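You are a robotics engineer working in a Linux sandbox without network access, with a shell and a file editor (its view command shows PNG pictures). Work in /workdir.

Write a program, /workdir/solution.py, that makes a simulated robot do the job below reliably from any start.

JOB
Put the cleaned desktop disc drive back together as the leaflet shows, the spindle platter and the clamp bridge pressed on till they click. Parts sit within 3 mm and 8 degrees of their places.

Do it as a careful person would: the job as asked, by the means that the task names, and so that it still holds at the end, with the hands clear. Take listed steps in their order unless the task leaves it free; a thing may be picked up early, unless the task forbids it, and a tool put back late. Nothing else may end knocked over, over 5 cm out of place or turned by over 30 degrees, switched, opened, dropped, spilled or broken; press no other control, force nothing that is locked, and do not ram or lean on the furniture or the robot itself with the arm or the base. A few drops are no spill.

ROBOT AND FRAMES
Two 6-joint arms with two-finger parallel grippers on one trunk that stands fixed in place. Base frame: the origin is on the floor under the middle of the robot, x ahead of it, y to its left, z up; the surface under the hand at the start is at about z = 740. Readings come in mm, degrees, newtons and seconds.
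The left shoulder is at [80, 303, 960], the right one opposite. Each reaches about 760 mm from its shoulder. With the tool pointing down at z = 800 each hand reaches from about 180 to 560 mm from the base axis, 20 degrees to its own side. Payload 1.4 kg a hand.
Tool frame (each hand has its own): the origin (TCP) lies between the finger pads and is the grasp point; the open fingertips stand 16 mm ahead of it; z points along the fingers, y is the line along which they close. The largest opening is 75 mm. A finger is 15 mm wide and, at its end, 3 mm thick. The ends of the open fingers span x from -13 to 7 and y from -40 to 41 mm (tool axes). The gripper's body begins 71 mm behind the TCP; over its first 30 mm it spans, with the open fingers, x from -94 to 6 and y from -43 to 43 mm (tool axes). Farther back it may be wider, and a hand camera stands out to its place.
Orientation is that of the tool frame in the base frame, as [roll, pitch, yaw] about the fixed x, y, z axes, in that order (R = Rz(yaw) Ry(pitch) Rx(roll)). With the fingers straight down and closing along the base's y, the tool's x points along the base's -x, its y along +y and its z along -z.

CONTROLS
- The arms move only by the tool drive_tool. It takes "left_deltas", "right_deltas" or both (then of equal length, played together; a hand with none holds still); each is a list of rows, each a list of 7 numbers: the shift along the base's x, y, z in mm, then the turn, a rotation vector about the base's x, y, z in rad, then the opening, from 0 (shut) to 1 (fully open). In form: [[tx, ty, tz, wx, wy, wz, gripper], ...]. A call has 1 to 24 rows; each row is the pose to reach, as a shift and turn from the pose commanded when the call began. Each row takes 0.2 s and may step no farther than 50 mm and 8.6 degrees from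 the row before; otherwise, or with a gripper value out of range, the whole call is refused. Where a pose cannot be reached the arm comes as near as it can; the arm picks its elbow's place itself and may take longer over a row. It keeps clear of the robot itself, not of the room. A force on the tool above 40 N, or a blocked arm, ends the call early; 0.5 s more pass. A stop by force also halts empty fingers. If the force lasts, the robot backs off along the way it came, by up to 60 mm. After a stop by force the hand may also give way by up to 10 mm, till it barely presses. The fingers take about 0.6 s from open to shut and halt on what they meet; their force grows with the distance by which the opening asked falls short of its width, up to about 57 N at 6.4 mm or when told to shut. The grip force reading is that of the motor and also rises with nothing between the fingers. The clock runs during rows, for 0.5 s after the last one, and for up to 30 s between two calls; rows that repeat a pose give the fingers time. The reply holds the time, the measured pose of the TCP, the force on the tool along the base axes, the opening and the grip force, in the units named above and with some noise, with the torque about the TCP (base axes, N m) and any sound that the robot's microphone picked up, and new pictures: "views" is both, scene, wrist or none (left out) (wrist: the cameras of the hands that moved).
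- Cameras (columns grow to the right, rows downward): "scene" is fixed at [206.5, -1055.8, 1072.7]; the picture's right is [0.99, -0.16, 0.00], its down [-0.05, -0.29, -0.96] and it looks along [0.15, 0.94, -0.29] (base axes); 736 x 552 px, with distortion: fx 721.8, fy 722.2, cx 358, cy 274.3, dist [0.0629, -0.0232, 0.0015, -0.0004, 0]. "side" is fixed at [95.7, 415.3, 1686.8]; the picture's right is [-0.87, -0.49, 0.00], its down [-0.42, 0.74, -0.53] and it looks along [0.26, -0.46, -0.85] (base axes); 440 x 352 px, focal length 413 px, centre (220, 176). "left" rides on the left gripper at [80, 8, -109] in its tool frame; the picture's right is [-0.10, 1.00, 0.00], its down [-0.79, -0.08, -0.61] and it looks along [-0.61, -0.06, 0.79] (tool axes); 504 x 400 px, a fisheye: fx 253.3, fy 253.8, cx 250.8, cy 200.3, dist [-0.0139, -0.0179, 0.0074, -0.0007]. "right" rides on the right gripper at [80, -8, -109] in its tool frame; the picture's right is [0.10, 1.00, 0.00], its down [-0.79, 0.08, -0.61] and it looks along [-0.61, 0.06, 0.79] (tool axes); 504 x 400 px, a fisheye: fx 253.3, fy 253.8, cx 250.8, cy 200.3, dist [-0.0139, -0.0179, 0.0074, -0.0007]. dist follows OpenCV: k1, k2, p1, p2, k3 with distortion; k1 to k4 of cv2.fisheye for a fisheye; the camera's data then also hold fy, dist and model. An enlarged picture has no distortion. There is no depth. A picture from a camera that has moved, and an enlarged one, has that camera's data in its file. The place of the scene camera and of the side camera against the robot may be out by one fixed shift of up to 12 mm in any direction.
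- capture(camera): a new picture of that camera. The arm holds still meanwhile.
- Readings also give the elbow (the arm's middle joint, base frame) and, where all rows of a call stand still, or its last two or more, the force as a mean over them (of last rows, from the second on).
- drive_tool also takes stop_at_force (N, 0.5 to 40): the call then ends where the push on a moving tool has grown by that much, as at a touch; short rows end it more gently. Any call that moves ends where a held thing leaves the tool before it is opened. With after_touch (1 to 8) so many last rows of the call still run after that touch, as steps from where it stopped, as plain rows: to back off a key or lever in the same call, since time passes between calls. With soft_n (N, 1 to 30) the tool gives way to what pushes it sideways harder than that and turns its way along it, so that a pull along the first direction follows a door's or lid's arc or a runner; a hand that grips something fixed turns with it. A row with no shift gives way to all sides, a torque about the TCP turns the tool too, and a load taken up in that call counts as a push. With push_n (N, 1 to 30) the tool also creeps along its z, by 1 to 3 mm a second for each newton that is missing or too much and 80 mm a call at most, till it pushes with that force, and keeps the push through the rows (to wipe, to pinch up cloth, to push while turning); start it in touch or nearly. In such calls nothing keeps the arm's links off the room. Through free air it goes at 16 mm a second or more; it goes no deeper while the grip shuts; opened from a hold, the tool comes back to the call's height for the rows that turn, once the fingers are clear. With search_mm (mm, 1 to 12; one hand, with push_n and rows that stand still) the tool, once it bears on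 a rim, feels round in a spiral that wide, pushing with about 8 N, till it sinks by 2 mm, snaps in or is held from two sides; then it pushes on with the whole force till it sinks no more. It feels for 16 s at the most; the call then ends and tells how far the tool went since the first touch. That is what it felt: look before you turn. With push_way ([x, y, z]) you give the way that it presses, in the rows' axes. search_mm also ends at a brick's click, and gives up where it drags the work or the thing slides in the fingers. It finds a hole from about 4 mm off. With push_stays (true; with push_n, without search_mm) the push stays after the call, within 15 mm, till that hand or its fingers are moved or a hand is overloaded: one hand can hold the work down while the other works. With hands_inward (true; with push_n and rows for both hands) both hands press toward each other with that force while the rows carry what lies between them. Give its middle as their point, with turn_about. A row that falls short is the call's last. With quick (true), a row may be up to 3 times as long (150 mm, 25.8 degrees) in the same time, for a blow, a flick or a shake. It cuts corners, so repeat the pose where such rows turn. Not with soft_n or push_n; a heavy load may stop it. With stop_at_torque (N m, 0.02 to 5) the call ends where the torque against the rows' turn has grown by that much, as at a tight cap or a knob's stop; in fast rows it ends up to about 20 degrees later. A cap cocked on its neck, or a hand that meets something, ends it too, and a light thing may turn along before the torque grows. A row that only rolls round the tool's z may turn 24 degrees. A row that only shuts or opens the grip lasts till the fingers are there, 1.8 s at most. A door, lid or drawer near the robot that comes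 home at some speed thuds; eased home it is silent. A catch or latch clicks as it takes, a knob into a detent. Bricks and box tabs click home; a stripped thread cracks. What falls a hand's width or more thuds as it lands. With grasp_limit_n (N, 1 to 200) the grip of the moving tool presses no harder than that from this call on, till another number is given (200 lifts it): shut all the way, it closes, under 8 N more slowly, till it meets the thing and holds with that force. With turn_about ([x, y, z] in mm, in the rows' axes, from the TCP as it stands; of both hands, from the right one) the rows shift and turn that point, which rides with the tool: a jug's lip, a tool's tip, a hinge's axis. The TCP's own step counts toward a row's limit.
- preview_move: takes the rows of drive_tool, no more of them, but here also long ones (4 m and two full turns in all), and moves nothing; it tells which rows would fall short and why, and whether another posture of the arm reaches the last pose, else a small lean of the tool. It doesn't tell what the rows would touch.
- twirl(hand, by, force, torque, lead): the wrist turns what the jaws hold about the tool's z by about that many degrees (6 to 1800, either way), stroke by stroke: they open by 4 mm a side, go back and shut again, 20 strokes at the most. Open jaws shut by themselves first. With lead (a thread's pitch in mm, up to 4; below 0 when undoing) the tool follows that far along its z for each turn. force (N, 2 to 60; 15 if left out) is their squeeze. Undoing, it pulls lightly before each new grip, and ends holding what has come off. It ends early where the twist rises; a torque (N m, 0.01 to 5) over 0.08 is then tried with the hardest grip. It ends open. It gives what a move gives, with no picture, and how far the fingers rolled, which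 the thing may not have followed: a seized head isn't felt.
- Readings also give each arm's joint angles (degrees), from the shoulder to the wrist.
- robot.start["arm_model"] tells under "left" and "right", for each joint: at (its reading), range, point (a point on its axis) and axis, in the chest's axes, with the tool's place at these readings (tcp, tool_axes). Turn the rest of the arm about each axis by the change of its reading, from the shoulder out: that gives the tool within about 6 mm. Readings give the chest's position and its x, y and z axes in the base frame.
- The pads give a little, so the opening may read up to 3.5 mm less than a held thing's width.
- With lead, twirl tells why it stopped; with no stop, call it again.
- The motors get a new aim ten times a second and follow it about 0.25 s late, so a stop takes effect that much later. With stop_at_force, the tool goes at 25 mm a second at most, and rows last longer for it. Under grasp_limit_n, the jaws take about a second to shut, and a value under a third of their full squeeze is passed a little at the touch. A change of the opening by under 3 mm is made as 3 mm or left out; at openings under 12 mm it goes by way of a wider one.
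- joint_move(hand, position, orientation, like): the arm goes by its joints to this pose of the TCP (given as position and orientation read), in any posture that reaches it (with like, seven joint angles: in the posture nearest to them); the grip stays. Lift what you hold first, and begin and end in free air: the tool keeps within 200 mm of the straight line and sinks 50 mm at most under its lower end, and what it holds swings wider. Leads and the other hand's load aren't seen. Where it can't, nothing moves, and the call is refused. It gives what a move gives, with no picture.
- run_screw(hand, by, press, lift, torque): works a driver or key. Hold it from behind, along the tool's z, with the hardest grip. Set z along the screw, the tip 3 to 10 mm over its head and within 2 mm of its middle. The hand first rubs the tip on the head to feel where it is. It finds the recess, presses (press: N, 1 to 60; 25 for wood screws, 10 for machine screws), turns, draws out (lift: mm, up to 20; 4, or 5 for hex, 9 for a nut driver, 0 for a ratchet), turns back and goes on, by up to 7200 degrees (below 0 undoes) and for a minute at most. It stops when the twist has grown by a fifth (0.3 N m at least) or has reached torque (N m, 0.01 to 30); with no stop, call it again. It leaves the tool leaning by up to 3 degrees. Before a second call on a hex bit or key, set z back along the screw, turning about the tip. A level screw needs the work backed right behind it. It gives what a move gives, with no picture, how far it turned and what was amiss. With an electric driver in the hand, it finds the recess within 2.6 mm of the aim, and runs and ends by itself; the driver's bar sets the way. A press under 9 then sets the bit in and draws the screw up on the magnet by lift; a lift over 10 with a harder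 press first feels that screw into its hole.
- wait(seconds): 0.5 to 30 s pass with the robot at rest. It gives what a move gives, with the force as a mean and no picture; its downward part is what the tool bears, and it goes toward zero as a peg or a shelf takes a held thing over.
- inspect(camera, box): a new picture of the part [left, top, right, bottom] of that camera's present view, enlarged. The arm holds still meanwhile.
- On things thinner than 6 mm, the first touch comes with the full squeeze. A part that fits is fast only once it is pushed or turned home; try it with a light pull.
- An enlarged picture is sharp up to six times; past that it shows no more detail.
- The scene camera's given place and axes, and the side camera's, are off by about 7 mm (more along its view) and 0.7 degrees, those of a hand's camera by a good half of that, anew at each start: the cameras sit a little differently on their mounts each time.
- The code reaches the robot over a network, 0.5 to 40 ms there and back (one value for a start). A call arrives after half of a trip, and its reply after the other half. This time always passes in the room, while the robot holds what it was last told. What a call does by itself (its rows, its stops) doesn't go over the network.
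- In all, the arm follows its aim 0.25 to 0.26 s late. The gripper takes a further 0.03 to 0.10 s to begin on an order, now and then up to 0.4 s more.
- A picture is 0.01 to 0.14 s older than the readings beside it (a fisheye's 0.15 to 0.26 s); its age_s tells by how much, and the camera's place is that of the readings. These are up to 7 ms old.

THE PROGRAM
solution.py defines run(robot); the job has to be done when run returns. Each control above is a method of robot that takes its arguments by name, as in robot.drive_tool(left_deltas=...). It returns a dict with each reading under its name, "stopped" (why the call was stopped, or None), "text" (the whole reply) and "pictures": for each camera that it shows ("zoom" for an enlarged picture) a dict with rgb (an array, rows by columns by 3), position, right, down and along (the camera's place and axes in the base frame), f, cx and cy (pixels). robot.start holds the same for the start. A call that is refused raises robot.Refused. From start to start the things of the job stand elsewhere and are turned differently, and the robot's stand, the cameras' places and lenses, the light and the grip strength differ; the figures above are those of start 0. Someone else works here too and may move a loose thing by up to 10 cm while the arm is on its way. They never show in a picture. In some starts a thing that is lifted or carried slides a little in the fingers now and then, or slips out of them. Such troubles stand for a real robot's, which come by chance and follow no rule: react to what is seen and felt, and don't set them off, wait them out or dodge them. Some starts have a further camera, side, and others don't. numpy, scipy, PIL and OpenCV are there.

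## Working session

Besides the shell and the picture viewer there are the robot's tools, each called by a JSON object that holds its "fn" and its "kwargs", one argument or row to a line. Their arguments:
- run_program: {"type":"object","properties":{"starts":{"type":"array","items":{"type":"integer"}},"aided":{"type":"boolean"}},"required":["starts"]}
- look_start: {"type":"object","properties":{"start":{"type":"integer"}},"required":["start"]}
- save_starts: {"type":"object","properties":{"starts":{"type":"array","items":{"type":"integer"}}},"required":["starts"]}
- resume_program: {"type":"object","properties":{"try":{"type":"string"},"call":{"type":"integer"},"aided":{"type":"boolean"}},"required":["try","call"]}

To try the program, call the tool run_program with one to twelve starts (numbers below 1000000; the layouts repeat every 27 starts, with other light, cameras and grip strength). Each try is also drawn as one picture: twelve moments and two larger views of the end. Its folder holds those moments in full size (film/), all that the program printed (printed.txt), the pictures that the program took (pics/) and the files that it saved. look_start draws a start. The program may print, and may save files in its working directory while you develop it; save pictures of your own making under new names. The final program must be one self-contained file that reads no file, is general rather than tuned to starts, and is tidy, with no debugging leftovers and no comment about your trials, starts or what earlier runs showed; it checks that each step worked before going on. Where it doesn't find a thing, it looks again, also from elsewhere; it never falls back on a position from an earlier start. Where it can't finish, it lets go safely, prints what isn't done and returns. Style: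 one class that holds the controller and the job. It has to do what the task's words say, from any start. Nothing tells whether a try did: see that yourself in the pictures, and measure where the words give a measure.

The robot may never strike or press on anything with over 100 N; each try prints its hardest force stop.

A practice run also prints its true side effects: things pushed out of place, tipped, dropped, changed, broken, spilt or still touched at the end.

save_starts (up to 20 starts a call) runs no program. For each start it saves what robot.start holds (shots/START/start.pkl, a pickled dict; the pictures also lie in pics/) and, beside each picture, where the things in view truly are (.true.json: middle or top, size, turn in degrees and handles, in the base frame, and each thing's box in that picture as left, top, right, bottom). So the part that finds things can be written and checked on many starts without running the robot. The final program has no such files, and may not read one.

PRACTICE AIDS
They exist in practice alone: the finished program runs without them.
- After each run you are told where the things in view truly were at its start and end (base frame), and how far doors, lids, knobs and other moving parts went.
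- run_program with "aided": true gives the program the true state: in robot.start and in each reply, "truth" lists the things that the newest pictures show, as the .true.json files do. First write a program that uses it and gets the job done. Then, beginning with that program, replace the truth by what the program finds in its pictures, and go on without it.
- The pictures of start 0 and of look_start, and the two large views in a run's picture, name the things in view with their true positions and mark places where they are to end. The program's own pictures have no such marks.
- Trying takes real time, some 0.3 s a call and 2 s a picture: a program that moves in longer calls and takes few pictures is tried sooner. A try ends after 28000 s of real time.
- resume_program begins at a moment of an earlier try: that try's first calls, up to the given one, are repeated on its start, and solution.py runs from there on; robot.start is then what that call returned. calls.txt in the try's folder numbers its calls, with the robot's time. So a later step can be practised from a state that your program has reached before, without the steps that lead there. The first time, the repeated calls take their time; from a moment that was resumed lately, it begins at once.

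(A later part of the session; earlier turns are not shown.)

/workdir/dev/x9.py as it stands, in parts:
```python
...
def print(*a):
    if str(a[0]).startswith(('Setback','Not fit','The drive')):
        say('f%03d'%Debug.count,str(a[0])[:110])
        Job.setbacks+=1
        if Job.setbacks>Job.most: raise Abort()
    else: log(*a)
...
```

{"fn": "run_program", "kwargs": {
  "starts": [120,121,122,123,124,125,126,127,128,129,130,131]
}}

```text
start 120: the program ran to its end; ended at 654 s after 638 calls; force stops 0; side effects: none; picture: runs/049_start120/film.png
truly, at the start (base frame, mm): drive chassis middle [503.0, -100.0, 762.0], turned -92.0 degrees; controller board middle [627.0, -314.0, 753.0], turned -93.0 degrees; rubber damper middle [464.0, -401.0, 744.0], turned 28.0 degrees; rubber damper middle [623.0, -190.0, 744.0], turned 57.0 degrees; rubber damper middle [618.0, -240.0, 744.0], turned -133.0 degrees; rubber damper middle [313.0, -371.0, 744.0], turned 28.0 degrees; motor deck middle [507.0, -274.0, 758.0], turned 106.0 degrees; laser pickup middle [384.0, -538.0, 745.0], turned -40.0 degrees; large gear middle [350.0, -299.0, 747.0], turned -123.0 degrees; small gear middle [567.0, -502.0, 747.0], turned -166.0 degrees; medium gear middle [287.0, -196.0, 747.0], turned 168.0 degrees; disc loader middle [352.0, 93.0, 746.0], turned 178.0 degrees; clamp disc middle [373.0, -37.0, 746.0], turned 55.0 degrees; spindle platter middle [365.0, -442.0, 745.0], turned -119.0 degrees; clamp bridge middle [438.0, 275.0, 753.0], turned -8.0 degrees; antistatic pad middle [498.0, -294.0, 745.0], turned -105.0 degrees
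truly, at the end (base frame, mm): drive chassis middle [465.0, -113.0, 762.0], turned -120.0 degrees; controller board middle [482.0, -124.0, 748.0], turned -119.0 degrees; rubber damper middle [538.0, -111.0, 748.0], turned 90.0 degrees; rubber damper middle [427.0, -135.0, 748.0], turned -88.0 degrees; motor deck middle [481.0, -123.0, 761.0], turned -120.0 degrees; laser pickup middle [496.0, -131.0, 760.0], turned -120.0 degrees; large gear middle [430.0, -56.0, 751.0], turned -62.0 degrees; small gear middle [415.0, -82.0, 751.0], turned -118.0 degrees; medium gear middle [402.0, -106.0, 751.0], turned 168.0 degrees; disc loader middle [462.0, -111.0, 769.0], turned -120.0 degrees; clamp disc middle [457.0, -109.0, 781.0], turned -77.0 degrees; spindle platter middle [458.0, -109.0, 768.0], turned -60.0 degrees; clamp bridge middle [458.0, -109.0, 781.0], turned -120.0 degrees; antistatic pad middle [438.0, 275.0, 744.0], turned -98.0 degrees; antistatic pad middle [498.0, -294.0, 745.0], turned -105.0 degrees; antistatic pad middle [627.0, -314.0, 744.0], turned -93.0 degrees
truly, parts that move: flat return box lid flap turns from 90 (shut) to 0 (open) degrees: 0 at the start, 0 to 0 on the way, 0 at the end
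f392 The drive is assembled.
moves 16 plunges 14 real 1105 cpu 89

start 121: the program ran to its end; ended at 805 s after 752 calls; force stops 0; side effects: none; picture: runs/049_start121/film.png
truly, at the start (base frame, mm): drive chassis middle [654.0, -20.0, 762.0], turned -169.0 degrees; controller board middle [622.0, -357.0, 753.0], turned -100.0 degrees; rubber damper middle [569.0, -245.0, 744.0], turned -177.0 degrees; rubber damper middle [527.0, -352.0, 744.0], turned -81.0 degrees; rubber damper middle [487.0, -406.0, 744.0], turned 27.0 degrees; rubber damper middle [510.0, -486.0, 744.0], turned 112.0 degrees; motor deck middle [480.0, -208.0, 748.0], turned 168.0 degrees; laser pickup middle [556.0, -403.0, 745.0], turned 77.0 degrees; large gear middle [467.0, -98.0, 747.0], turned -60.0 degrees; small gear middle [574.0, -203.0, 747.0], turned -32.0 degrees; medium gear middle [605.0, -434.0, 747.0], turned -103.0 degrees; disc loader middle [435.0, 61.0, 746.0], turned 170.0 degrees; clamp disc middle [465.0, 241.0, 746.0], turned 128.0 degrees; spindle platter middle [395.0, -424.0, 745.0], turned 59.0 degrees; clamp bridge middle [513.0, 314.0, 753.0], turned 5.0 degrees; antistatic pad middle [593.0, 150.0, 747.0], turned -90.0 degrees
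truly, at the end (base frame, mm): drive chassis middle [469.0, -232.0, 762.0], turned 180.0 degrees; controller board middle [469.0, -252.0, 748.0], turned 180.0 degrees; rubber damper middle [431.0, -294.0, 748.0], turned -40.0 degrees; rubber damper middle [507.0, -210.0, 748.0], turned -67.0 degrees; rubber damper middle [431.0, -210.0, 748.0], turned -170.0 degrees; motor deck middle [469.0, -251.0, 761.0], turned 180.0 degrees; laser pickup middle [469.0, -270.0, 760.0], turned 180.0 degrees; large gear middle [501.0, -174.0, 751.0], turned -84.0 degrees; small gear middle [472.0, -174.0, 751.0], turned 50.0 degrees; medium gear middle [446.0, -173.0, 751.0], turned -66.0 degrees; disc loader middle [468.0, -227.0, 769.0], turned 180.0 degrees; clamp disc middle [470.0, -225.0, 781.0], turned 127.0 degrees; spindle platter middle [469.0, -224.0, 768.0], turned 94.0 degrees; clamp bridge middle [469.0, -224.0, 781.0], turned 0.0 degrees; antistatic pad middle [513.0, 314.0, 744.0], turned -85.0 degrees; antistatic pad middle [622.0, -357.0, 744.0], turned -100.0 degrees
truly, parts that move: flat return box lid flap turns from 90 (shut) to 0 (open) degrees: 0 at the start, 0 to 0 on the way, 0 at the end
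f227 Setback: the red gear was not gripped well.
f336 Setback: the loader has slipped out of the fingers.
f435 The drive is assembled.
moves 20 plunges 16 real 1298 cpu 105

start 122: the program ran to its end; ended at 695 s after 666 calls; force stops 0; side effects: none; picture: runs/049_start122/film.png
truly, at the start (base frame, mm): drive chassis middle [442.0, 163.0, 762.0], turned 13.0 degrees; controller board middle [566.0, -127.0, 753.0], turned -125.0 degrees; rubber damper middle [595.0, 144.0, 744.0], turned 36.0 degrees; rubber damper middle [582.0, -198.0, 744.0], turned -122.0 degrees; rubber damper middle [403.0, -113.0, 744.0], turned 177.0 degrees; rubber damper middle [487.0, -111.0, 744.0], turned 57.0 degrees; motor deck middle [370.0, -221.0, 748.0], turned 14.0 degrees; laser pickup middle [573.0, 75.0, 745.0], turned -67.0 degrees; large gear middle [302.0, 91.0, 747.0], turned -139.0 degrees; small gear middle [353.0, 16.0, 747.0], turned 97.0 degrees; medium gear middle [427.0, -35.0, 747.0], turned 130.0 degrees; disc loader middle [522.0, 368.0, 756.0], turned -99.0 degrees; clamp disc middle [386.0, 544.0, 746.0], turned 91.0 degrees; spindle platter middle [274.0, -16.0, 745.0], turned -49.0 degrees; clamp bridge middle [447.0, 484.0, 753.0], turned 1.0 degrees; antistatic pad middle [543.0, -35.0, 745.0], turned -90.0 degrees
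truly, at the end (base frame, mm): drive chassis middle [434.0, 111.0, 762.0], turned -160.0 degrees; controller board middle [441.0, 93.0, 748.0], turned -160.0 degrees; rubber damper middle [462.0, 146.0, 748.0], turned 172.0 degrees; rubber damper middle [491.0, 67.0, 748.0], turned 157.0 degrees; rubber damper middle [420.0, 40.0, 748.0], turned 62.0 degrees; motor deck middle [440.0, 93.0, 761.0], turned -160.0 degrees; laser pickup middle [446.0, 77.0, 760.0], turned -160.0 degrees; large gear middle [444.0, 177.0, 751.0], turned -81.0 degrees; small gear middle [415.0, 166.0, 751.0], turned 118.0 degrees; medium gear middle [391.0, 157.0, 751.0], turned 148.0 degrees; disc loader middle [432.0, 115.0, 769.0], turned -160.0 degrees; clamp disc middle [432.0, 118.0, 781.0], turned -9.0 degrees; spindle platter middle [431.0, 119.0, 768.0], turned -16.0 degrees; clamp bridge middle [431.0, 119.0, 781.0], turned 20.0 degrees; antistatic pad middle [447.0, 484.0, 744.0], turned -89.0 degrees; flat return box lid flap middle [468.0, -507.0, 741.0], turned to 0.0 degrees (shut 90.0, open 0.0)
truly, parts that move: flat return box lid flap turns from 90 (shut) to 0 (open) degrees: 0 at the start, 0 to 0 on the way, 0 at the end
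f414 The drive is assembled.
moves 17 plunges 14 real 1171 cpu 100

start 123: the program ran to its end; ended at 784 s after 697 calls; force stops 0; side effects: none; picture: runs/049_start123/film.png
truly, at the start (base frame, mm): drive chassis middle [571.0, 39.0, 762.0], turned -84.0 degrees; controller board middle [548.0, -269.0, 753.0], turned -63.0 degrees; rubber damper middle [497.0, 163.0, 744.0], turned 104.0 degrees; rubber damper middle [450.0, 9.0, 744.0], turned -102.0 degrees; rubber damper middle [380.0, -354.0, 744.0], turned 154.0 degrees; rubber damper middle [720.0, -159.0, 744.0], turned -53.0 degrees; motor deck middle [578.0, -141.0, 758.0], turned -88.0 degrees; laser pickup middle [576.0, -388.0, 745.0], turned 107.0 degrees; large gear middle [391.0, 125.0, 747.0], turned -95.0 degrees; small gear middle [413.0, 42.0, 747.0], turned 153.0 degrees; medium gear middle [426.0, -171.0, 747.0], turned 123.0 degrees; disc loader middle [629.0, 239.0, 756.0], turned -85.0 degrees; clamp disc middle [461.0, 230.0, 746.0], turned 18.0 degrees; spindle platter middle [625.0, -327.0, 745.0], turned 137.0 degrees; clamp bridge middle [545.0, 405.0, 753.0], turned -11.0 degrees; flat return box left lid wing middle [460.0, -697.0, 741.0], turned to 0.0 degrees (shut 90.0, open 0.0)
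truly, at the end (base frame, mm): drive chassis middle [469.0, 6.0, 762.0], turned -101.0 degrees; controller board middle [488.0, 2.0, 748.0], turned -101.0 degrees; rubber damper middle [523.0, -43.0, 748.0], turned 88.0 degrees; rubber damper middle [537.0, 32.0, 748.0], turned -84.0 degrees; rubber damper middle [454.0, 47.0, 748.0], turned -127.0 degrees; rubber damper middle [440.0, -28.0, 748.0], turned -23.0 degrees; motor deck middle [488.0, 2.0, 761.0], turned -101.0 degrees; laser pickup middle [506.0, -2.0, 760.0], turned -101.0 degrees; large gear middle [418.0, 48.0, 751.0], turned -111.0 degrees; small gear middle [413.0, 19.0, 751.0], turned 97.0 degrees; medium gear middle [407.0, -7.0, 751.0], turned 155.0 degrees; disc loader middle [465.0, 6.0, 769.0], turned -101.0 degrees; clamp disc middle [461.0, 7.0, 781.0], turned 1.0 degrees; spindle platter middle [462.0, 7.0, 768.0], turned -180.0 degrees; clamp bridge middle [461.0, 7.0, 781.0], turned -101.0 degrees; antistatic pad middle [546.0, 405.0, 744.0], turned -101.0 degrees
truly, parts that move: flat return box left lid wing turns from 90 (shut) to 0 (open) degrees: 0 at the start, 0 to 0 on the way, 0 at the end
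f175 Setback: the damper was not gripped well.
f185 Setback: the damper was not gripped well.
f425 The drive is assembled.
moves 20 plunges 14 real 1262 cpu 119

start 124: the program ran to its end; ended at 931 s after 811 calls; force stops 0; side effects: none; picture: runs/049_start124/film.png
truly, at the start (base frame, mm): drive chassis middle [401.0, 225.0, 762.0], turned 6.0 degrees; controller board middle [464.0, -150.0, 753.0], turned -96.0 degrees; rubber damper middle [326.0, 25.0, 744.0], turned -147.0 degrees; rubber damper middle [451.0, 25.0, 744.0], turned -145.0 degrees; rubber damper middle [509.0, -271.0, 744.0], turned -86.0 degrees; rubber damper middle [332.0, 86.0, 744.0], turned 74.0 degrees; motor deck middle [359.0, -65.0, 756.0], turned 6.0 degrees; laser pickup middle [253.0, 81.0, 745.0], turned 122.0 degrees; large gear middle [308.0, -162.0, 747.0], turned 19.0 degrees; small gear middle [336.0, -281.0, 747.0], turned 146.0 degrees; medium gear middle [573.0, -187.0, 747.0], turned 22.0 degrees; disc loader middle [430.0, 408.0, 756.0], turned -87.0 degrees; clamp disc middle [546.0, 209.0, 746.0], turned -105.0 degrees; spindle platter middle [501.0, -84.0, 745.0], turned -171.0 degrees; clamp bridge middle [443.0, 556.0, 753.0], turned -30.0 degrees; antistatic pad middle [402.0, -35.0, 745.0], turned -84.0 degrees
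truly, at the end (base frame, mm): drive chassis middle [346.0, 133.0, 762.0], turned 19.0 degrees; controller board middle [339.0, 152.0, 748.0], turned 19.0 degrees; rubber damper middle [389.0, 125.0, 748.0], turned -168.0 degrees; rubber damper middle [361.0, 204.0, 748.0], turned -155.0 degrees; rubber damper middle [289.0, 179.0, 748.0], turned 94.0 degrees; motor deck middle [339.0, 151.0, 761.0], turned 19.0 degrees; laser pickup middle [333.0, 169.0, 760.0], turned 19.0 degrees; large gear middle [335.0, 68.0, 751.0], turned 87.0 degrees; small gear middle [363.0, 78.0, 751.0], turned -170.0 degrees; medium gear middle [388.0, 87.0, 751.0], turned 53.0 degrees; disc loader middle [347.0, 130.0, 769.0], turned 19.0 degrees; clamp disc middle [348.0, 126.0, 781.0], turned -157.0 degrees; spindle platter middle [348.0, 126.0, 768.0], turned -143.0 degrees; clamp bridge middle [349.0, 126.0, 781.0], turned 19.0 degrees; antistatic pad middle [434.0, 409.0, 747.0], turned -87.0 degrees; flat return box lid flap middle [418.0, -457.0, 741.0], turned to 0.0 degrees (shut 90.0, open 0.0)
truly, parts that move: flat return box lid flap turns from 90 (shut) to 0 (open) degrees: 0 at the start, 0 to 0 on the way, 0 at the end
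f083 Setback: the damper is not where it should be.
f108 Setback: the damper has slipped out of the fingers.
f117 Setback: the damper has slipped out of the fingers.
f129 Setback: the damper was not gripped well.
f150 Setback: the damper was not gripped well.
f489 The drive is assembled.
moves 25 plunges 16 real 1482 cpu 184

start 125: the program ran to its end; ended at 721 s after 698 calls; force stops 0; side effects: none; picture: runs/049_start125/film.png
truly, at the start (base frame, mm): drive chassis middle [593.0, 71.0, 762.0], turned -102.0 degrees; controller board middle [476.0, -304.0, 753.0], turned -66.0 degrees; rubber damper middle [658.0, -305.0, 744.0], turned -166.0 degrees; rubber damper middle [580.0, -229.0, 744.0], turned 38.0 degrees; rubber damper middle [538.0, -266.0, 744.0], turned -22.0 degrees; rubber damper middle [382.0, -17.0, 744.0], turned -15.0 degrees; motor deck middle [478.0, -118.0, 758.0], turned 61.0 degrees; laser pickup middle [391.0, -252.0, 745.0], turned 146.0 degrees; large gear middle [436.0, 9.0, 747.0], turned -164.0 degrees; small gear middle [646.0, -215.0, 747.0], turned -175.0 degrees; medium gear middle [390.0, -402.0, 747.0], turned -34.0 degrees; disc loader middle [589.0, 272.0, 756.0], turned -89.0 degrees; clamp disc middle [360.0, 76.0, 746.0], turned -153.0 degrees; spindle platter middle [349.0, -125.0, 745.0], turned -87.0 degrees; clamp bridge middle [447.0, 404.0, 753.0], turned 21.0 degrees; antistatic pad middle [447.0, 404.0, 744.0], turned -69.0 degrees
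truly, at the end (base frame, mm): drive chassis middle [487.0, -462.0, 762.0], turned 160.0 degrees; controller board middle [481.0, -481.0, 748.0], turned 160.0 degrees; rubber damper middle [460.0, -429.0, 748.0], turned -172.0 degrees; rubber damper middle [431.0, -507.0, 748.0], turned -48.0 degrees; rubber damper middle [530.0, -455.0, 748.0], turned -55.0 degrees; rubber damper middle [501.0, -534.0, 748.0], turned -84.0 degrees; motor deck middle [481.0, -480.0, 761.0], turned 160.0 degrees; laser pickup middle [475.0, -495.0, 760.0], turned 160.0 degrees; large gear middle [537.0, -419.0, 751.0], turned 139.0 degrees; small gear middle [509.0, -409.0, 751.0], turned 165.0 degrees; medium gear middle [485.0, -400.0, 751.0], turned -82.0 degrees; disc loader middle [489.0, -458.0, 769.0], turned 160.0 degrees; clamp disc middle [491.0, -454.0, 781.0], turned 115.0 degrees; spindle platter middle [490.0, -454.0, 768.0], turned -144.0 degrees; clamp bridge middle [490.0, -455.0, 781.0], turned -20.0 degrees; antistatic pad middle [447.0, 404.0, 744.0], turned -69.0 degrees
truly, parts that move: flat return box lid flap turns from 90 (shut) to 0 (open) degrees: 0 at the start, 0 to 0 on the way, 0 at the end
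f120 Setback: the damper is not where it should be.
f298 Setback: the pickup does not sit in its place.
f419 The drive is assembled.
moves 19 plunges 15 real 1165 cpu 93

start 126: the program ran to its end; ended at 768 s after 697 calls; force stops 0; side effects: none; picture: runs/049_start126/film.png
truly, at the start (base frame, mm): drive chassis middle [560.0, -84.0, 762.0], turned -111.0 degrees; controller board middle [698.0, -388.0, 753.0], turned -54.0 degrees; rubber damper middle [424.0, -233.0, 744.0], turned -110.0 degrees; rubber damper middle [360.0, -148.0, 744.0], turned -101.0 degrees; rubber damper middle [448.0, -459.0, 744.0], turned -149.0 degrees; rubber damper middle [543.0, -352.0, 744.0], turned -75.0 degrees; motor deck middle [426.0, -351.0, 748.0], turned 84.0 degrees; laser pickup middle [369.0, -535.0, 745.0], turned 120.0 degrees; large gear middle [356.0, -82.0, 747.0], turned 127.0 degrees; small gear middle [408.0, -455.0, 747.0], turned 49.0 degrees; medium gear middle [499.0, -227.0, 747.0], turned -41.0 degrees; disc loader middle [497.0, 116.0, 756.0], turned -87.0 degrees; clamp disc middle [416.0, -112.0, 746.0], turned 83.0 degrees; spindle platter middle [526.0, -547.0, 745.0], turned -97.0 degrees; clamp bridge middle [519.0, 264.0, 753.0], turned 36.0 degrees; antistatic pad middle [501.0, 116.0, 747.0], turned -87.0 degrees
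truly, at the end (base frame, mm): drive chassis middle [467.0, -88.0, 762.0], turned -120.0 degrees; controller board middle [484.0, -99.0, 748.0], turned -120.0 degrees; rubber damper middle [501.0, -152.0, 748.0], turned -10.0 degrees; rubber damper middle [429.0, -110.0, 748.0], turned -66.0 degrees; rubber damper middle [468.0, -44.0, 748.0], turned -87.0 degrees; rubber damper middle [540.0, -87.0, 748.0], turned -78.0 degrees; motor deck middle [483.0, -98.0, 761.0], turned -120.0 degrees; laser pickup middle [499.0, -107.0, 760.0], turned -120.0 degrees; large gear middle [433.0, -31.0, 751.0], turned 146.0 degrees; small gear middle [418.0, -58.0, 751.0], turned 108.0 degrees; medium gear middle [405.0, -80.0, 751.0], turned -16.0 degrees; disc loader middle [463.0, -86.0, 769.0], turned -120.0 degrees; clamp disc middle [461.0, -83.0, 781.0], turned 131.0 degrees; spindle platter middle [460.0, -84.0, 768.0], turned -4.0 degrees; clamp bridge middle [461.0, -84.0, 781.0], turned -120.0 degrees; antistatic pad middle [518.0, 265.0, 744.0], turned -54.0 degrees
truly, parts that move: flat return box lid flap turns from 90 (shut) to 0 (open) degrees: 0 at the start, 0 to 0 on the way, 0 at the end
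f114 Setback: the damper has slipped out of the fingers.
f399 The drive is assembled.
moves 20 plunges 14 real 1241 cpu 106

start 127: the program ran to its end; ended at 676 s after 644 calls; force stops 0; side effects: none; picture: runs/049_start127/film.png
truly, at the start (base frame, mm): drive chassis middle [443.0, 174.0, 762.0], turned -91.0 degrees; controller board middle [589.0, -149.0, 753.0], turned -61.0 degrees; rubber damper middle [555.0, 196.0, 744.0], turned 162.0 degrees; rubber damper middle [392.0, 49.0, 744.0], turned -128.0 degrees; rubber damper middle [694.0, -197.0, 744.0], turned 140.0 degrees; rubber damper middle [279.0, -43.0, 744.0], turned -102.0 degrees; motor deck middle [558.0, -2.0, 758.0], turned -47.0 degrees; laser pickup middle [416.0, -110.0, 745.0], turned 97.0 degrees; large gear middle [288.0, 245.0, 747.0], turned 178.0 degrees; small gear middle [537.0, -229.0, 747.0], turned 135.0 degrees; medium gear middle [346.0, -288.0, 747.0], turned 20.0 degrees; disc loader middle [427.0, 350.0, 756.0], turned -77.0 degrees; clamp disc middle [590.0, 334.0, 746.0], turned 31.0 degrees; spindle platter middle [300.0, -137.0, 745.0], turned -174.0 degrees; clamp bridge middle [530.0, 475.0, 753.0], turned 0.0 degrees; antistatic pad middle [431.0, 351.0, 747.0], turned -77.0 degrees
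truly, at the end (base frame, mm): drive chassis middle [381.0, 7.0, 762.0], turned -80.0 degrees; controller board middle [402.0, 10.0, 748.0], turned -81.0 degrees; rubber damper middle [436.0, 55.0, 748.0], turned 173.0 degrees; rubber damper middle [366.0, -34.0, 748.0], turned -140.0 degrees; rubber damper middle [353.0, 41.0, 748.0], turned -75.0 degrees; motor deck middle [401.0, 10.0, 761.0], turned -80.0 degrees; laser pickup middle [419.0, 13.0, 760.0], turned -80.0 degrees; large gear middle [319.0, 29.0, 751.0], turned 158.0 degrees; small gear middle [324.0, -1.0, 751.0], turned -171.0 degrees; medium gear middle [328.0, -26.0, 751.0], turned 59.0 degrees; disc loader middle [378.0, 7.0, 769.0], turned -80.0 degrees; clamp disc middle [373.0, 5.0, 781.0], turned 131.0 degrees; spindle platter middle [374.0, 6.0, 768.0], turned -158.0 degrees; clamp bridge middle [373.0, 6.0, 781.0], turned -80.0 degrees; antistatic pad middle [431.0, 351.0, 747.0], turned -77.0 degrees; flat return box lid flap middle [468.0, -507.0, 741.0], turned to 0.0 degrees (shut 90.0, open 0.0)
truly, parts that move: flat return box left lid wing turns from 90 (shut) to 0 (open) degrees: 0 at the start, 0 to 0 on the way, 0 at the end; flat return box lid flap turns from 90 (shut) to 0 (open) degrees: 0 at the start, 0 to 0 on the way, 0 at the end
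f383 The drive is assembled.
moves 17 plunges 14 real 1121 cpu 95

start 128: the program ran to its end; ended at 684 s after 649 calls; force stops 0; side effects: none; picture: runs/049_start128/film.png
truly, at the start (base frame, mm): drive chassis middle [495.0, 79.0, 762.0], turned -83.0 degrees; controller board middle [562.0, -227.0, 753.0], turned -105.0 degrees; rubber damper middle [648.0, 58.0, 744.0], turned -160.0 degrees; rubber damper middle [286.0, -330.0, 744.0], turned 88.0 degrees; rubber damper middle [290.0, -235.0, 744.0], turned -113.0 degrees; rubber damper middle [391.0, -394.0, 744.0], turned -19.0 degrees; motor deck middle [420.0, -267.0, 748.0], turned 113.0 degrees; laser pickup middle [676.0, -231.0, 745.0], turned -16.0 degrees; large gear middle [362.0, -140.0, 747.0], turned -175.0 degrees; small gear middle [468.0, -375.0, 747.0], turned 76.0 degrees; medium gear middle [358.0, 91.0, 747.0], turned 49.0 degrees; disc loader middle [534.0, 247.0, 756.0], turned -92.0 degrees; clamp disc middle [307.0, 377.0, 746.0], turned -34.0 degrees; spindle platter middle [318.0, -75.0, 745.0], turned 88.0 degrees; clamp bridge middle [435.0, 430.0, 753.0], turned -1.0 degrees; antistatic pad middle [435.0, 430.0, 744.0], turned -91.0 degrees
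truly, at the end (base frame, mm): drive chassis middle [431.0, -21.0, 762.0], turned -180.0 degrees; controller board middle [431.0, -41.0, 748.0], turned -180.0 degrees; rubber damper middle [469.0, -83.0, 748.0], turned 2.0 degrees; rubber damper middle [393.0, -83.0, 748.0], turned 42.0 degrees; motor deck middle [432.0, -40.0, 761.0], turned -180.0 degrees; laser pickup middle [432.0, -59.0, 760.0], turned -180.0 degrees; large gear middle [462.0, 38.0, 751.0], turned -166.0 degrees; small gear middle [433.0, 38.0, 751.0], turned 124.0 degrees; medium gear middle [406.0, 37.0, 751.0], turned 23.0 degrees; disc loader middle [431.0, -17.0, 769.0], turned -180.0 degrees; clamp disc middle [431.0, -12.0, 781.0], turned -130.0 degrees; spindle platter middle [432.0, -13.0, 768.0], turned 137.0 degrees; clamp bridge middle [431.0, -13.0, 781.0], turned 0.0 degrees; antistatic pad middle [435.0, 430.0, 744.0], turned -90.0 degrees; flat return box lid flap middle [468.0, -607.0, 741.0], turned to 0.0 degrees (shut 90.0, open 0.0); antistatic pad middle [538.0, 246.0, 747.0], turned -92.0 degrees
truly, parts that move: flat return box lid flap turns from 90 (shut) to 0 (open) degrees: 0 at the start, 0 to 0 on the way, 0 at the end
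f383 The drive is assembled.
moves 17 plunges 14 real 1130 cpu 90

start 129: the program ran to its end; ended at 680 s after 645 calls; force stops 0; side effects: none; picture: runs/049_start129/film.png
truly, at the start (base frame, mm): drive chassis middle [454.0, -10.0, 762.0], turned 94.0 degrees; controller board middle [550.0, -380.0, 753.0], turned -126.0 degrees; rubber damper middle [464.0, -364.0, 744.0], turned 13.0 degrees; rubber damper middle [313.0, -369.0, 744.0], turned 78.0 degrees; rubber damper middle [573.0, -79.0, 744.0], turned -46.0 degrees; rubber damper middle [618.0, -262.0, 744.0], turned -11.0 degrees; motor deck middle [416.0, -259.0, 754.0], turned -36.0 degrees; laser pickup middle [467.0, -439.0, 745.0], turned -93.0 degrees; large gear middle [549.0, -157.0, 747.0], turned 77.0 degrees; small gear middle [560.0, -480.0, 747.0], turned 136.0 degrees; medium gear middle [314.0, -46.0, 747.0], turned 176.0 degrees; disc loader middle [546.0, 171.0, 756.0], turned -83.0 degrees; clamp disc middle [619.0, -100.0, 746.0], turned -21.0 degrees; spindle platter middle [409.0, -450.0, 745.0], turned 133.0 degrees; clamp bridge middle [471.0, 293.0, 753.0], turned -7.0 degrees; antistatic pad middle [471.0, 293.0, 744.0], turned -97.0 degrees
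truly, at the end (base frame, mm): drive chassis middle [431.0, -22.0, 762.0], turned -140.0 degrees; controller board middle [444.0, -37.0, 748.0], turned -140.0 degrees; rubber damper middle [500.0, -45.0, 748.0], turned 54.0 degrees; rubber damper middle [388.0, -29.0, 748.0], turned -38.0 degrees; rubber damper middle [445.0, 20.0, 748.0], turned 17.0 degrees; motor deck middle [443.0, -36.0, 761.0], turned -140.0 degrees; laser pickup middle [455.0, -50.0, 760.0], turned -140.0 degrees; large gear middle [418.0, 43.0, 751.0], turned 105.0 degrees; small gear middle [395.0, 24.0, 751.0], turned -4.0 degrees; medium gear middle [375.0, 7.0, 751.0], turned -167.0 degrees; disc loader middle [428.0, -18.0, 769.0], turned -140.0 degrees; clamp disc middle [426.0, -15.0, 781.0], turned -64.0 degrees; spindle platter middle [426.0, -15.0, 768.0], turned -140.0 degrees; clamp bridge middle [426.0, -15.0, 781.0], turned -140.0 degrees; antistatic pad middle [471.0, 293.0, 744.0], turned -97.0 degrees; antistatic pad middle [501.0, -259.0, 745.0], turned -77.0 degrees
f204 Setback: the red gear was not gripped well.
f397 The drive is assembled.
moves 16 plunges 14 real 1121 cpu 91

start 130: the program ran to its end; ended at 791 s after 749 calls; force stops 0; side effects: none; picture: runs/049_start130/film.png
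truly, at the start (base frame, mm): drive chassis middle [468.0, 136.0, 762.0], turned 87.0 degrees; controller board middle [516.0, -214.0, 753.0], turned -96.0 degrees; rubber damper middle [370.0, -136.0, 744.0], turned -147.0 degrees; rubber damper middle [603.0, -74.0, 744.0], turned 107.0 degrees; rubber damper middle [633.0, -67.0, 744.0], turned 88.0 degrees; rubber damper middle [299.0, 139.0, 744.0], turned 171.0 degrees; motor deck middle [387.0, -239.0, 748.0], turned -100.0 degrees; laser pickup middle [637.0, -284.0, 745.0], turned 24.0 degrees; large gear middle [305.0, 247.0, 747.0], turned -146.0 degrees; small gear middle [393.0, -30.0, 747.0], turned 76.0 degrees; medium gear middle [434.0, -67.0, 747.0], turned -179.0 degrees; disc loader middle [498.0, 302.0, 756.0], turned -95.0 degrees; clamp disc middle [310.0, 406.0, 746.0], turned 94.0 degrees; spindle platter middle [343.0, -52.0, 745.0], turned -86.0 degrees; clamp bridge middle [514.0, 466.0, 753.0], turned 11.0 degrees; antistatic pad middle [502.0, 302.0, 747.0], turned -95.0 degrees
truly, at the end (base frame, mm): drive chassis middle [398.0, 90.0, 762.0], turned -20.0 degrees; controller board middle [405.0, 109.0, 748.0], turned -20.0 degrees; rubber damper middle [454.0, 135.0, 748.0], turned -125.0 degrees; rubber damper middle [426.0, 56.0, 748.0], turned 94.0 degrees; rubber damper middle [383.0, 161.0, 748.0], turned -151.0 degrees; motor deck middle [403.0, 107.0, 761.0], turned -20.0 degrees; laser pickup middle [410.0, 125.0, 760.0], turned -20.0 degrees; large gear middle [348.0, 46.0, 751.0], turned -166.0 degrees; small gear middle [376.0, 36.0, 751.0], turned 6.0 degrees; medium gear middle [400.0, 28.0, 751.0], turned 140.0 degrees; disc loader middle [397.0, 86.0, 769.0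], turned -20.0 degrees; clamp disc middle [396.0, 82.0, 781.0], turned -34.0 degrees; spindle platter middle [394.0, 82.0, 768.0], turned -58.0 degrees; clamp bridge middle [395.0, 82.0, 781.0], turned -20.0 degrees; antistatic pad middle [502.0, 302.0, 747.0], turned -95.0 degrees; antistatic pad middle [514.0, 466.0, 744.0], turned -79.0 degrees
truly, parts that move: flat return box lid flap turns from 90 (shut) to 0 (open) degrees: 0 at the start, 0 to 0 on the way, 0 at the end
f183 Setback: the damper does not sit in its place.
f204 Setback: the damper is not where it should be.
f433 The drive is assembled.
moves 18 plunges 18 real 1257 cpu 103

start 131: the program ran to its end; ended at 710 s after 680 calls; force stops 0; side effects: none; picture: runs/049_start131/film.png
truly, at the start (base frame, mm): drive chassis middle [346.0, 173.0, 762.0], turned -94.0 degrees; controller board middle [576.0, -174.0, 753.0], turned -91.0 degrees; rubber damper middle [287.0, -71.0, 744.0], turned 110.0 degrees; rubber damper middle [349.0, 37.0, 744.0], turned 32.0 degrees; rubber damper middle [421.0, -213.0, 744.0], turned -28.0 degrees; rubber damper middle [360.0, -141.0, 744.0], turned -76.0 degrees; motor deck middle [521.0, -43.0, 756.0], turned -82.0 degrees; laser pickup middle [298.0, 22.0, 745.0], turned 123.0 degrees; large gear middle [521.0, 99.0, 747.0], turned 171.0 degrees; small gear middle [399.0, -129.0, 747.0], turned -111.0 degrees; medium gear middle [690.0, -172.0, 747.0], turned 99.0 degrees; disc loader middle [482.0, 346.0, 756.0], turned -94.0 degrees; clamp disc middle [502.0, 206.0, 746.0], turned -133.0 degrees; spindle platter middle [290.0, -286.0, 745.0], turned -38.0 degrees; clamp bridge middle [459.0, 515.0, 753.0], turned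 19.0 degrees; flat return box left lid wing middle [361.0, -597.0, 741.0], turned to 0.0 degrees (shut 90.0, open 0.0)
truly, at the end (base frame, mm): drive chassis middle [346.0, 173.0, 762.0], turned -94.0 degrees; controller board middle [366.0, 171.0, 748.0], turned -94.0 degrees; rubber damper middle [411.0, 206.0, 748.0], turned 82.0 degrees; rubber damper middle [405.0, 131.0, 748.0], turned -16.0 degrees; rubber damper middle [322.0, 137.0, 748.0], turned 21.0 degrees; rubber damper middle [327.0, 213.0, 748.0], turned -100.0 degrees; motor deck middle [365.0, 172.0, 761.0], turned -94.0 degrees; laser pickup middle [383.0, 171.0, 760.0], turned -94.0 degrees; large gear middle [291.0, 209.0, 751.0], turned 148.0 degrees; small gear middle [288.0, 179.0, 751.0], turned -121.0 degrees; medium gear middle [287.0, 153.0, 751.0], turned 146.0 degrees; disc loader middle [343.0, 173.0, 769.0], turned -94.0 degrees; clamp disc middle [339.0, 173.0, 781.0], turned -142.0 degrees; spindle platter middle [338.0, 174.0, 768.0], turned 13.0 degrees; clamp bridge middle [338.0, 174.0, 781.0], turned -94.0 degrees; antistatic pad middle [486.0, 345.0, 747.0], turned -94.0 degrees
truly, parts that move: flat return box left lid wing turns from 90 (shut) to 0 (open) degrees: 0 at the start, 0 to 0 on the way, 0 at the end; flat return box lid flap turns from 90 (shut) to 0 (open) degrees: 0 at the start, 0 to 0 on the way, 0 at the end
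f107 Setback: the damper was not gripped well.
f173 Setback: the damper was not gripped well.
f403 The drive is assembled.
moves 19 plunges 14 real 1152 cpu 91
```

```bash
cd /workdir; ls runs/049_start125 | grep -v -E "^f[0-9]|^state" ; ls runs/049_start125/film; python3 -c "
from PIL import Image; print(Image.open('runs/049_start125/film.png').size)"
```

```text
calls.txt
film
film.png
log.txt
map.png
pics
printed.txt
solution.py
00_0s.png
01_26s.png
02_61s.png
03_98s.png
04_125s.png
05_177s.png
06_225s.png
07_313s.png
08_390s.png
09_485s.png
10_668s.png
11_721s.png
(1280, 1000)
```

View /workdir/runs/049_start125/film.png

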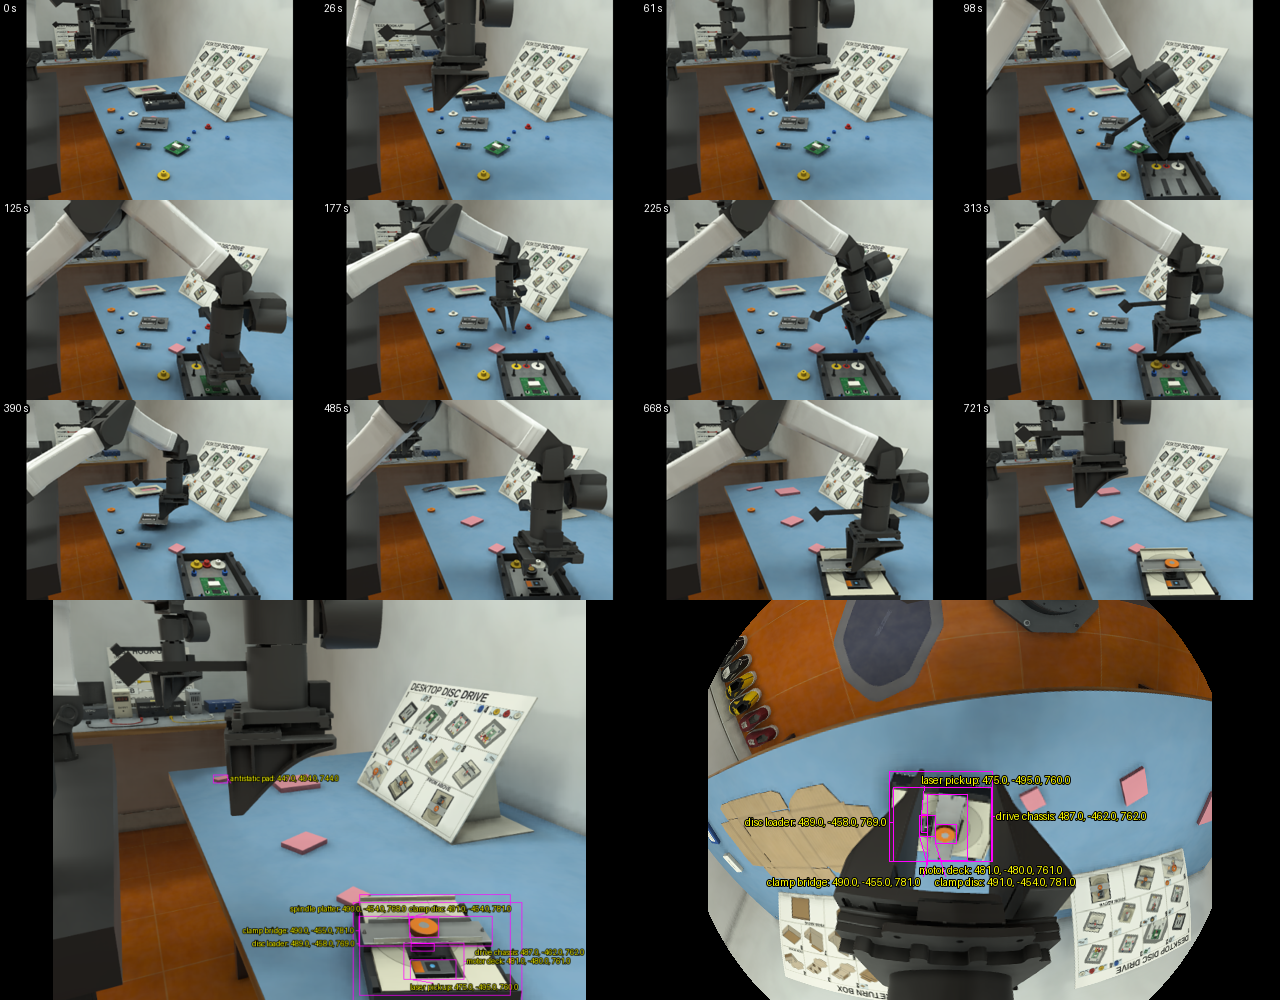

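```bash
cd /workdir && for s in 121 129 123 131; do echo "--- $s"; grep -B12 -E "Setback: the (red gear|damper) was not" runs/049_start$s/log.txt | grep -v "^--" | cut -c1-130 | head -27; done
```

```text
--- 121
   f220 r board m=0.99 n=108 s=2.0 [ 1.7 -0.6  1.4] [ 0.3 -0.4 -0. ]
  offset [   0.1    0.1    0.5   -0.3   -0.  -142.8] [-0.2, 1.0, 1.1]
   f221 r chassis m=0.90 n=486 s=1.4 [-1.  -0.6  0.4] [-0.   0.3  0.1]
   f222 r board m=0.99 n=122 s=1.7 [ 0.9 -0.5  2.1] [ 0.1 -0.2  0. ]
   f223 r yellow gear m=0.79 n=325 s=0.8 [-0.2  0.3  0.4] [0.2 0.2 0.1]
  seated yellow gear [   0.3   -0.1    0.7   -0.    -0.2 -142.8]
== red gear R10 w13 SEAT [0.4] t=368 real 721 call 384
   f224 r red gear m=0.08 n=343 s=1.2 [-1.  -1.8  0.3] [-0.  -0.1 -0. ] REJECT
   f225 r red gear m=0.85 n=247 s=8.4 [ -1.4 -14.9   0.3] [-0.1  0.1  0. ]
   f226 r red gear m=0.62 n=323 s=3.3 [-2.8 -3.5 -1.4] [ 0.2 -0.1  0. ]
  shut w 19.0 F 24.5
   f227 r red gear m=0.68 n=315 s=1.5 [-1.7 -1.8  1.6] [ 0.2  0.3 -0.7]
f227 Setback: the red gear was not gripped well.
--- 129
   f197 l chassis m=0.89 n=534 s=0.9 [-0.2  0.1 -0.3] [ 0.1 -0.2  0.1]
   f198 l board m=0.85 n=34 s=2.3 [-0.2 -0.3 -0. ] [-0.1  0.8  0.7]
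  offset [  0.1  -0.1  -0.2   0.4  -0.6 155.2] [-1.0, -0.1, 1.5]
   f199 l chassis m=0.91 n=570 s=0.7 [ 0.5 -0.1  0.4] [-0.  -0.1  0. ]
   f200 l board m=0.98 n=93 s=1.1 [ 0.7 -0.4  0.9] [ 0.3  0.1 -0.2]
   f201 l yellow gear m=0.85 n=324 s=1.0 [-0.3  0.2  0.8] [0.3 0.6 0. ]
  seated yellow gear [  0.2  -0.1   0.1  -0.1  -0.1 155.2]
== red gear R20 w13 SEAT [0.8] t=323 real 640 call 335
   f202 r red gear m=0.87 n=359 s=0.5 [-0.7 -0.4 -0.2] [-0.2  0.2 -0. ]
   f203 r red gear m=0.85 n=391 s=0.5 [-0.2  0.4  0.2] [-0.2  0.2  0. ]
  shut w 19.0 F 21.7
   f204 r red gear m=0.87 n=319 s=0.5 [ 0.2 -0.   1.5] [-0.4  0.1  0. ]
f204 Setback: the red gear was not gripped well.
--- 123
   f169 r board m=0.96 n=278 s=0.8 [ 0.3 -0.   0.4] [-0.  -0.3 -0. ]
  offset [  0.9  -0.4   1.5  -0.4   0.4 178.9] [0.0, 1.2, 1.1]
   f170 r chassis m=0.94 n=677 s=0.8 [-0.4 -0.4  0.1] [-0.1  0.2  0.1]
   f171 r board m=0.99 n=285 s=1.2 [-0.1 -0.5  0.7] [ 0.1 -0.3 -0.1]
   f172 r damper m=0.97 n=155 s=0.7 [ 0.5 -0.3 -1.2] [-0.1 -0.7  0. ]
  seated damper [  0.6  -0.2   0.5   0.5   0.2 178.8]
== damper R50 w13 >(506,-132,0) [4.2] t=301 real 605 call 294
   f173 r damper m=0.97 n=187 s=1.3 [ 0.2 -0.3 -2.3] [ 0.3 -0.4 -0. ]
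   f174 r damper m=0.90 n=201 s=1.5 [-0.   0.1 -0.4] [ 0.5 -0.8 -0. ]
  shut w 8.2 F 23.9
  shut w 7.5 F 34.8
   f175 r damper m=0.98 n=190 s=2.3 [-1.1 -1.   2.6] [-0.1 -0.3  3.8]
f175 Setback: the damper was not gripped well.
   f179 r damper m=0.75 n=183 s=1.4 [-2.4 -0.7  0.6] [ 2.6  0.1 -1.5]
  picked w 8.5 F 19.9 [ 0.5  0.3 -2.1] [ 0.7 -0.1 -0. ]
   f180 r damper m=0.74 n=191 s=2.0 [-2.9 -1.5  0.8] [-0.4 -0.7 -0.3]
  bear 1 [-0.8, 0.1, 1.5] [ 0.4 -1.   0. ]
   f181 r damper m=0.98 n=181 s=0.8 [-0.3 -0.  -1. ] [ 0.4 -0.2  0. ]
== damper R0 w13 SEAT [0.1] t=352 real 656 call 324
   f182 r damper m=0.96 n=164 s=1.2 [-2.9  1.   0.3] [0.1 0.4 0. ]
   f183 r damper m=0.95 n=181 s=2.2 [ 0.5 -1.5  0.1] [ 0.2  0.3 -0. ]
  shut w 9.5 F 27.6
   f184 r damper m=0.60 n=151 s=6.4 [ 3.7 -0.2  0.1] [ -4.4 -18.1   1.9]
  SLID damper [ 2.6 -0.3  1.5] [ -2.3 -16.9   0.2]
   f185 r damper m=0.96 n=167 s=3.2 [-2.5 -2.6  0. ] [ 2.4 16.9  0.1]
f185 Setback: the damper was not gripped well.
--- 131
== damper L0 w13 SEAT [1.4] t=130 real 307 call 151
   f099 l damper m=0.96 n=181 s=1.5 [0.1 2.5 2. ] [-0.   0.5  0. ]
   f100 l damper m=0.96 n=195 s=1.3 [-1.1 -0.2  0.5] [ 0.2  0.2 -0. ]
  shut w 10.4 F 16.0
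   f101 l damper m=0.57 n=167 s=3.0 [ 0.1 -0.9  3.5] [-0.4 -1.3 -0.5]
   f102 l damper m=0.57 n=162 s=3.4 [ 1.  -2.3  1.3] [ 0.9 -1.3 -0.1]
   f103 l damper m=0.60 n=165 s=9.8 [ 3.9 -7.6 -3. ] [-18.7 -13.9  -0.5]
   f104 l damper m=0.64 n=163 s=5.6 [ 2.8 -3.4 -0.2] [ -4.4 -12.4  -0.1]
   f105 l damper m=0.64 n=162 s=4.5 [ 0.4 -1.7  0.4] [10.8  2.5  0.1]
   f106 l damper m=0.62 n=164 s=4.0 [ 0.2 -0.8  3.2] [ 6.  -1.8  1.4]
  SLID damper [ 1.7 -1.8  2.8] [-5.9 -9.6 -0.1]
   f107 l damper m=0.98 n=182 s=2.1 [-0.3  2.5  0.5] [ 5.2  9.9 -0. ]
f107 Setback: the damper was not gripped well.
  seated damper [-0.7 -0.1  0.2  0.1  0.1 71.6]
== damper R20 w13 SEAT [1.7] t=241 real 483 call 268
   f165 r damper m=0.97 n=172 s=0.9 [ 0.2  0.5 -1.4] [ 0.2  0.2 -0. ]
   f166 r damper m=0.97 n=184 s=0.8 [ 0.5  0.5 -0.6] [ 0.3 -0.1 -0. ]
  shut w 9.8 F 24.8
   f167 r damper m=0.52 n=144 s=8.2 [2.7 0.5 1.4] [  3.4 -24.8  -2. ]
   f168 r damper m=0.29 n=134 s=1.6 [-0.6  0.6  2. ] [-0.7 -1.   0.1]
   f169 r damper m=0.53 n=144 s=8.7 [3.2 0.8 1.2] [  4.6 -26.3  -3.6] REJECT
   f170 r damper m=0.48 n=130 s=5.5 [3.8 2.4 0.2] [  2.4 -14.4  -2.4] REJECT
   f171 r damper m=0.46 n=150 s=3.5 [ 5.2  3.4 -1.9] [ 0.9 -7.5  0.4] REJECT
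   f172 r damper m=0.39 n=141 s=2.3 [1.7 1.8 0.2] [-4.4 -0.6 -0.8] REJECT
   f173 r damper m=0.97 n=173 s=0.9 [ 0.8 -0.8  0.7] [ 0.5 -0.2 -0. ]
f173 Setback: the damper was not gripped well.
```

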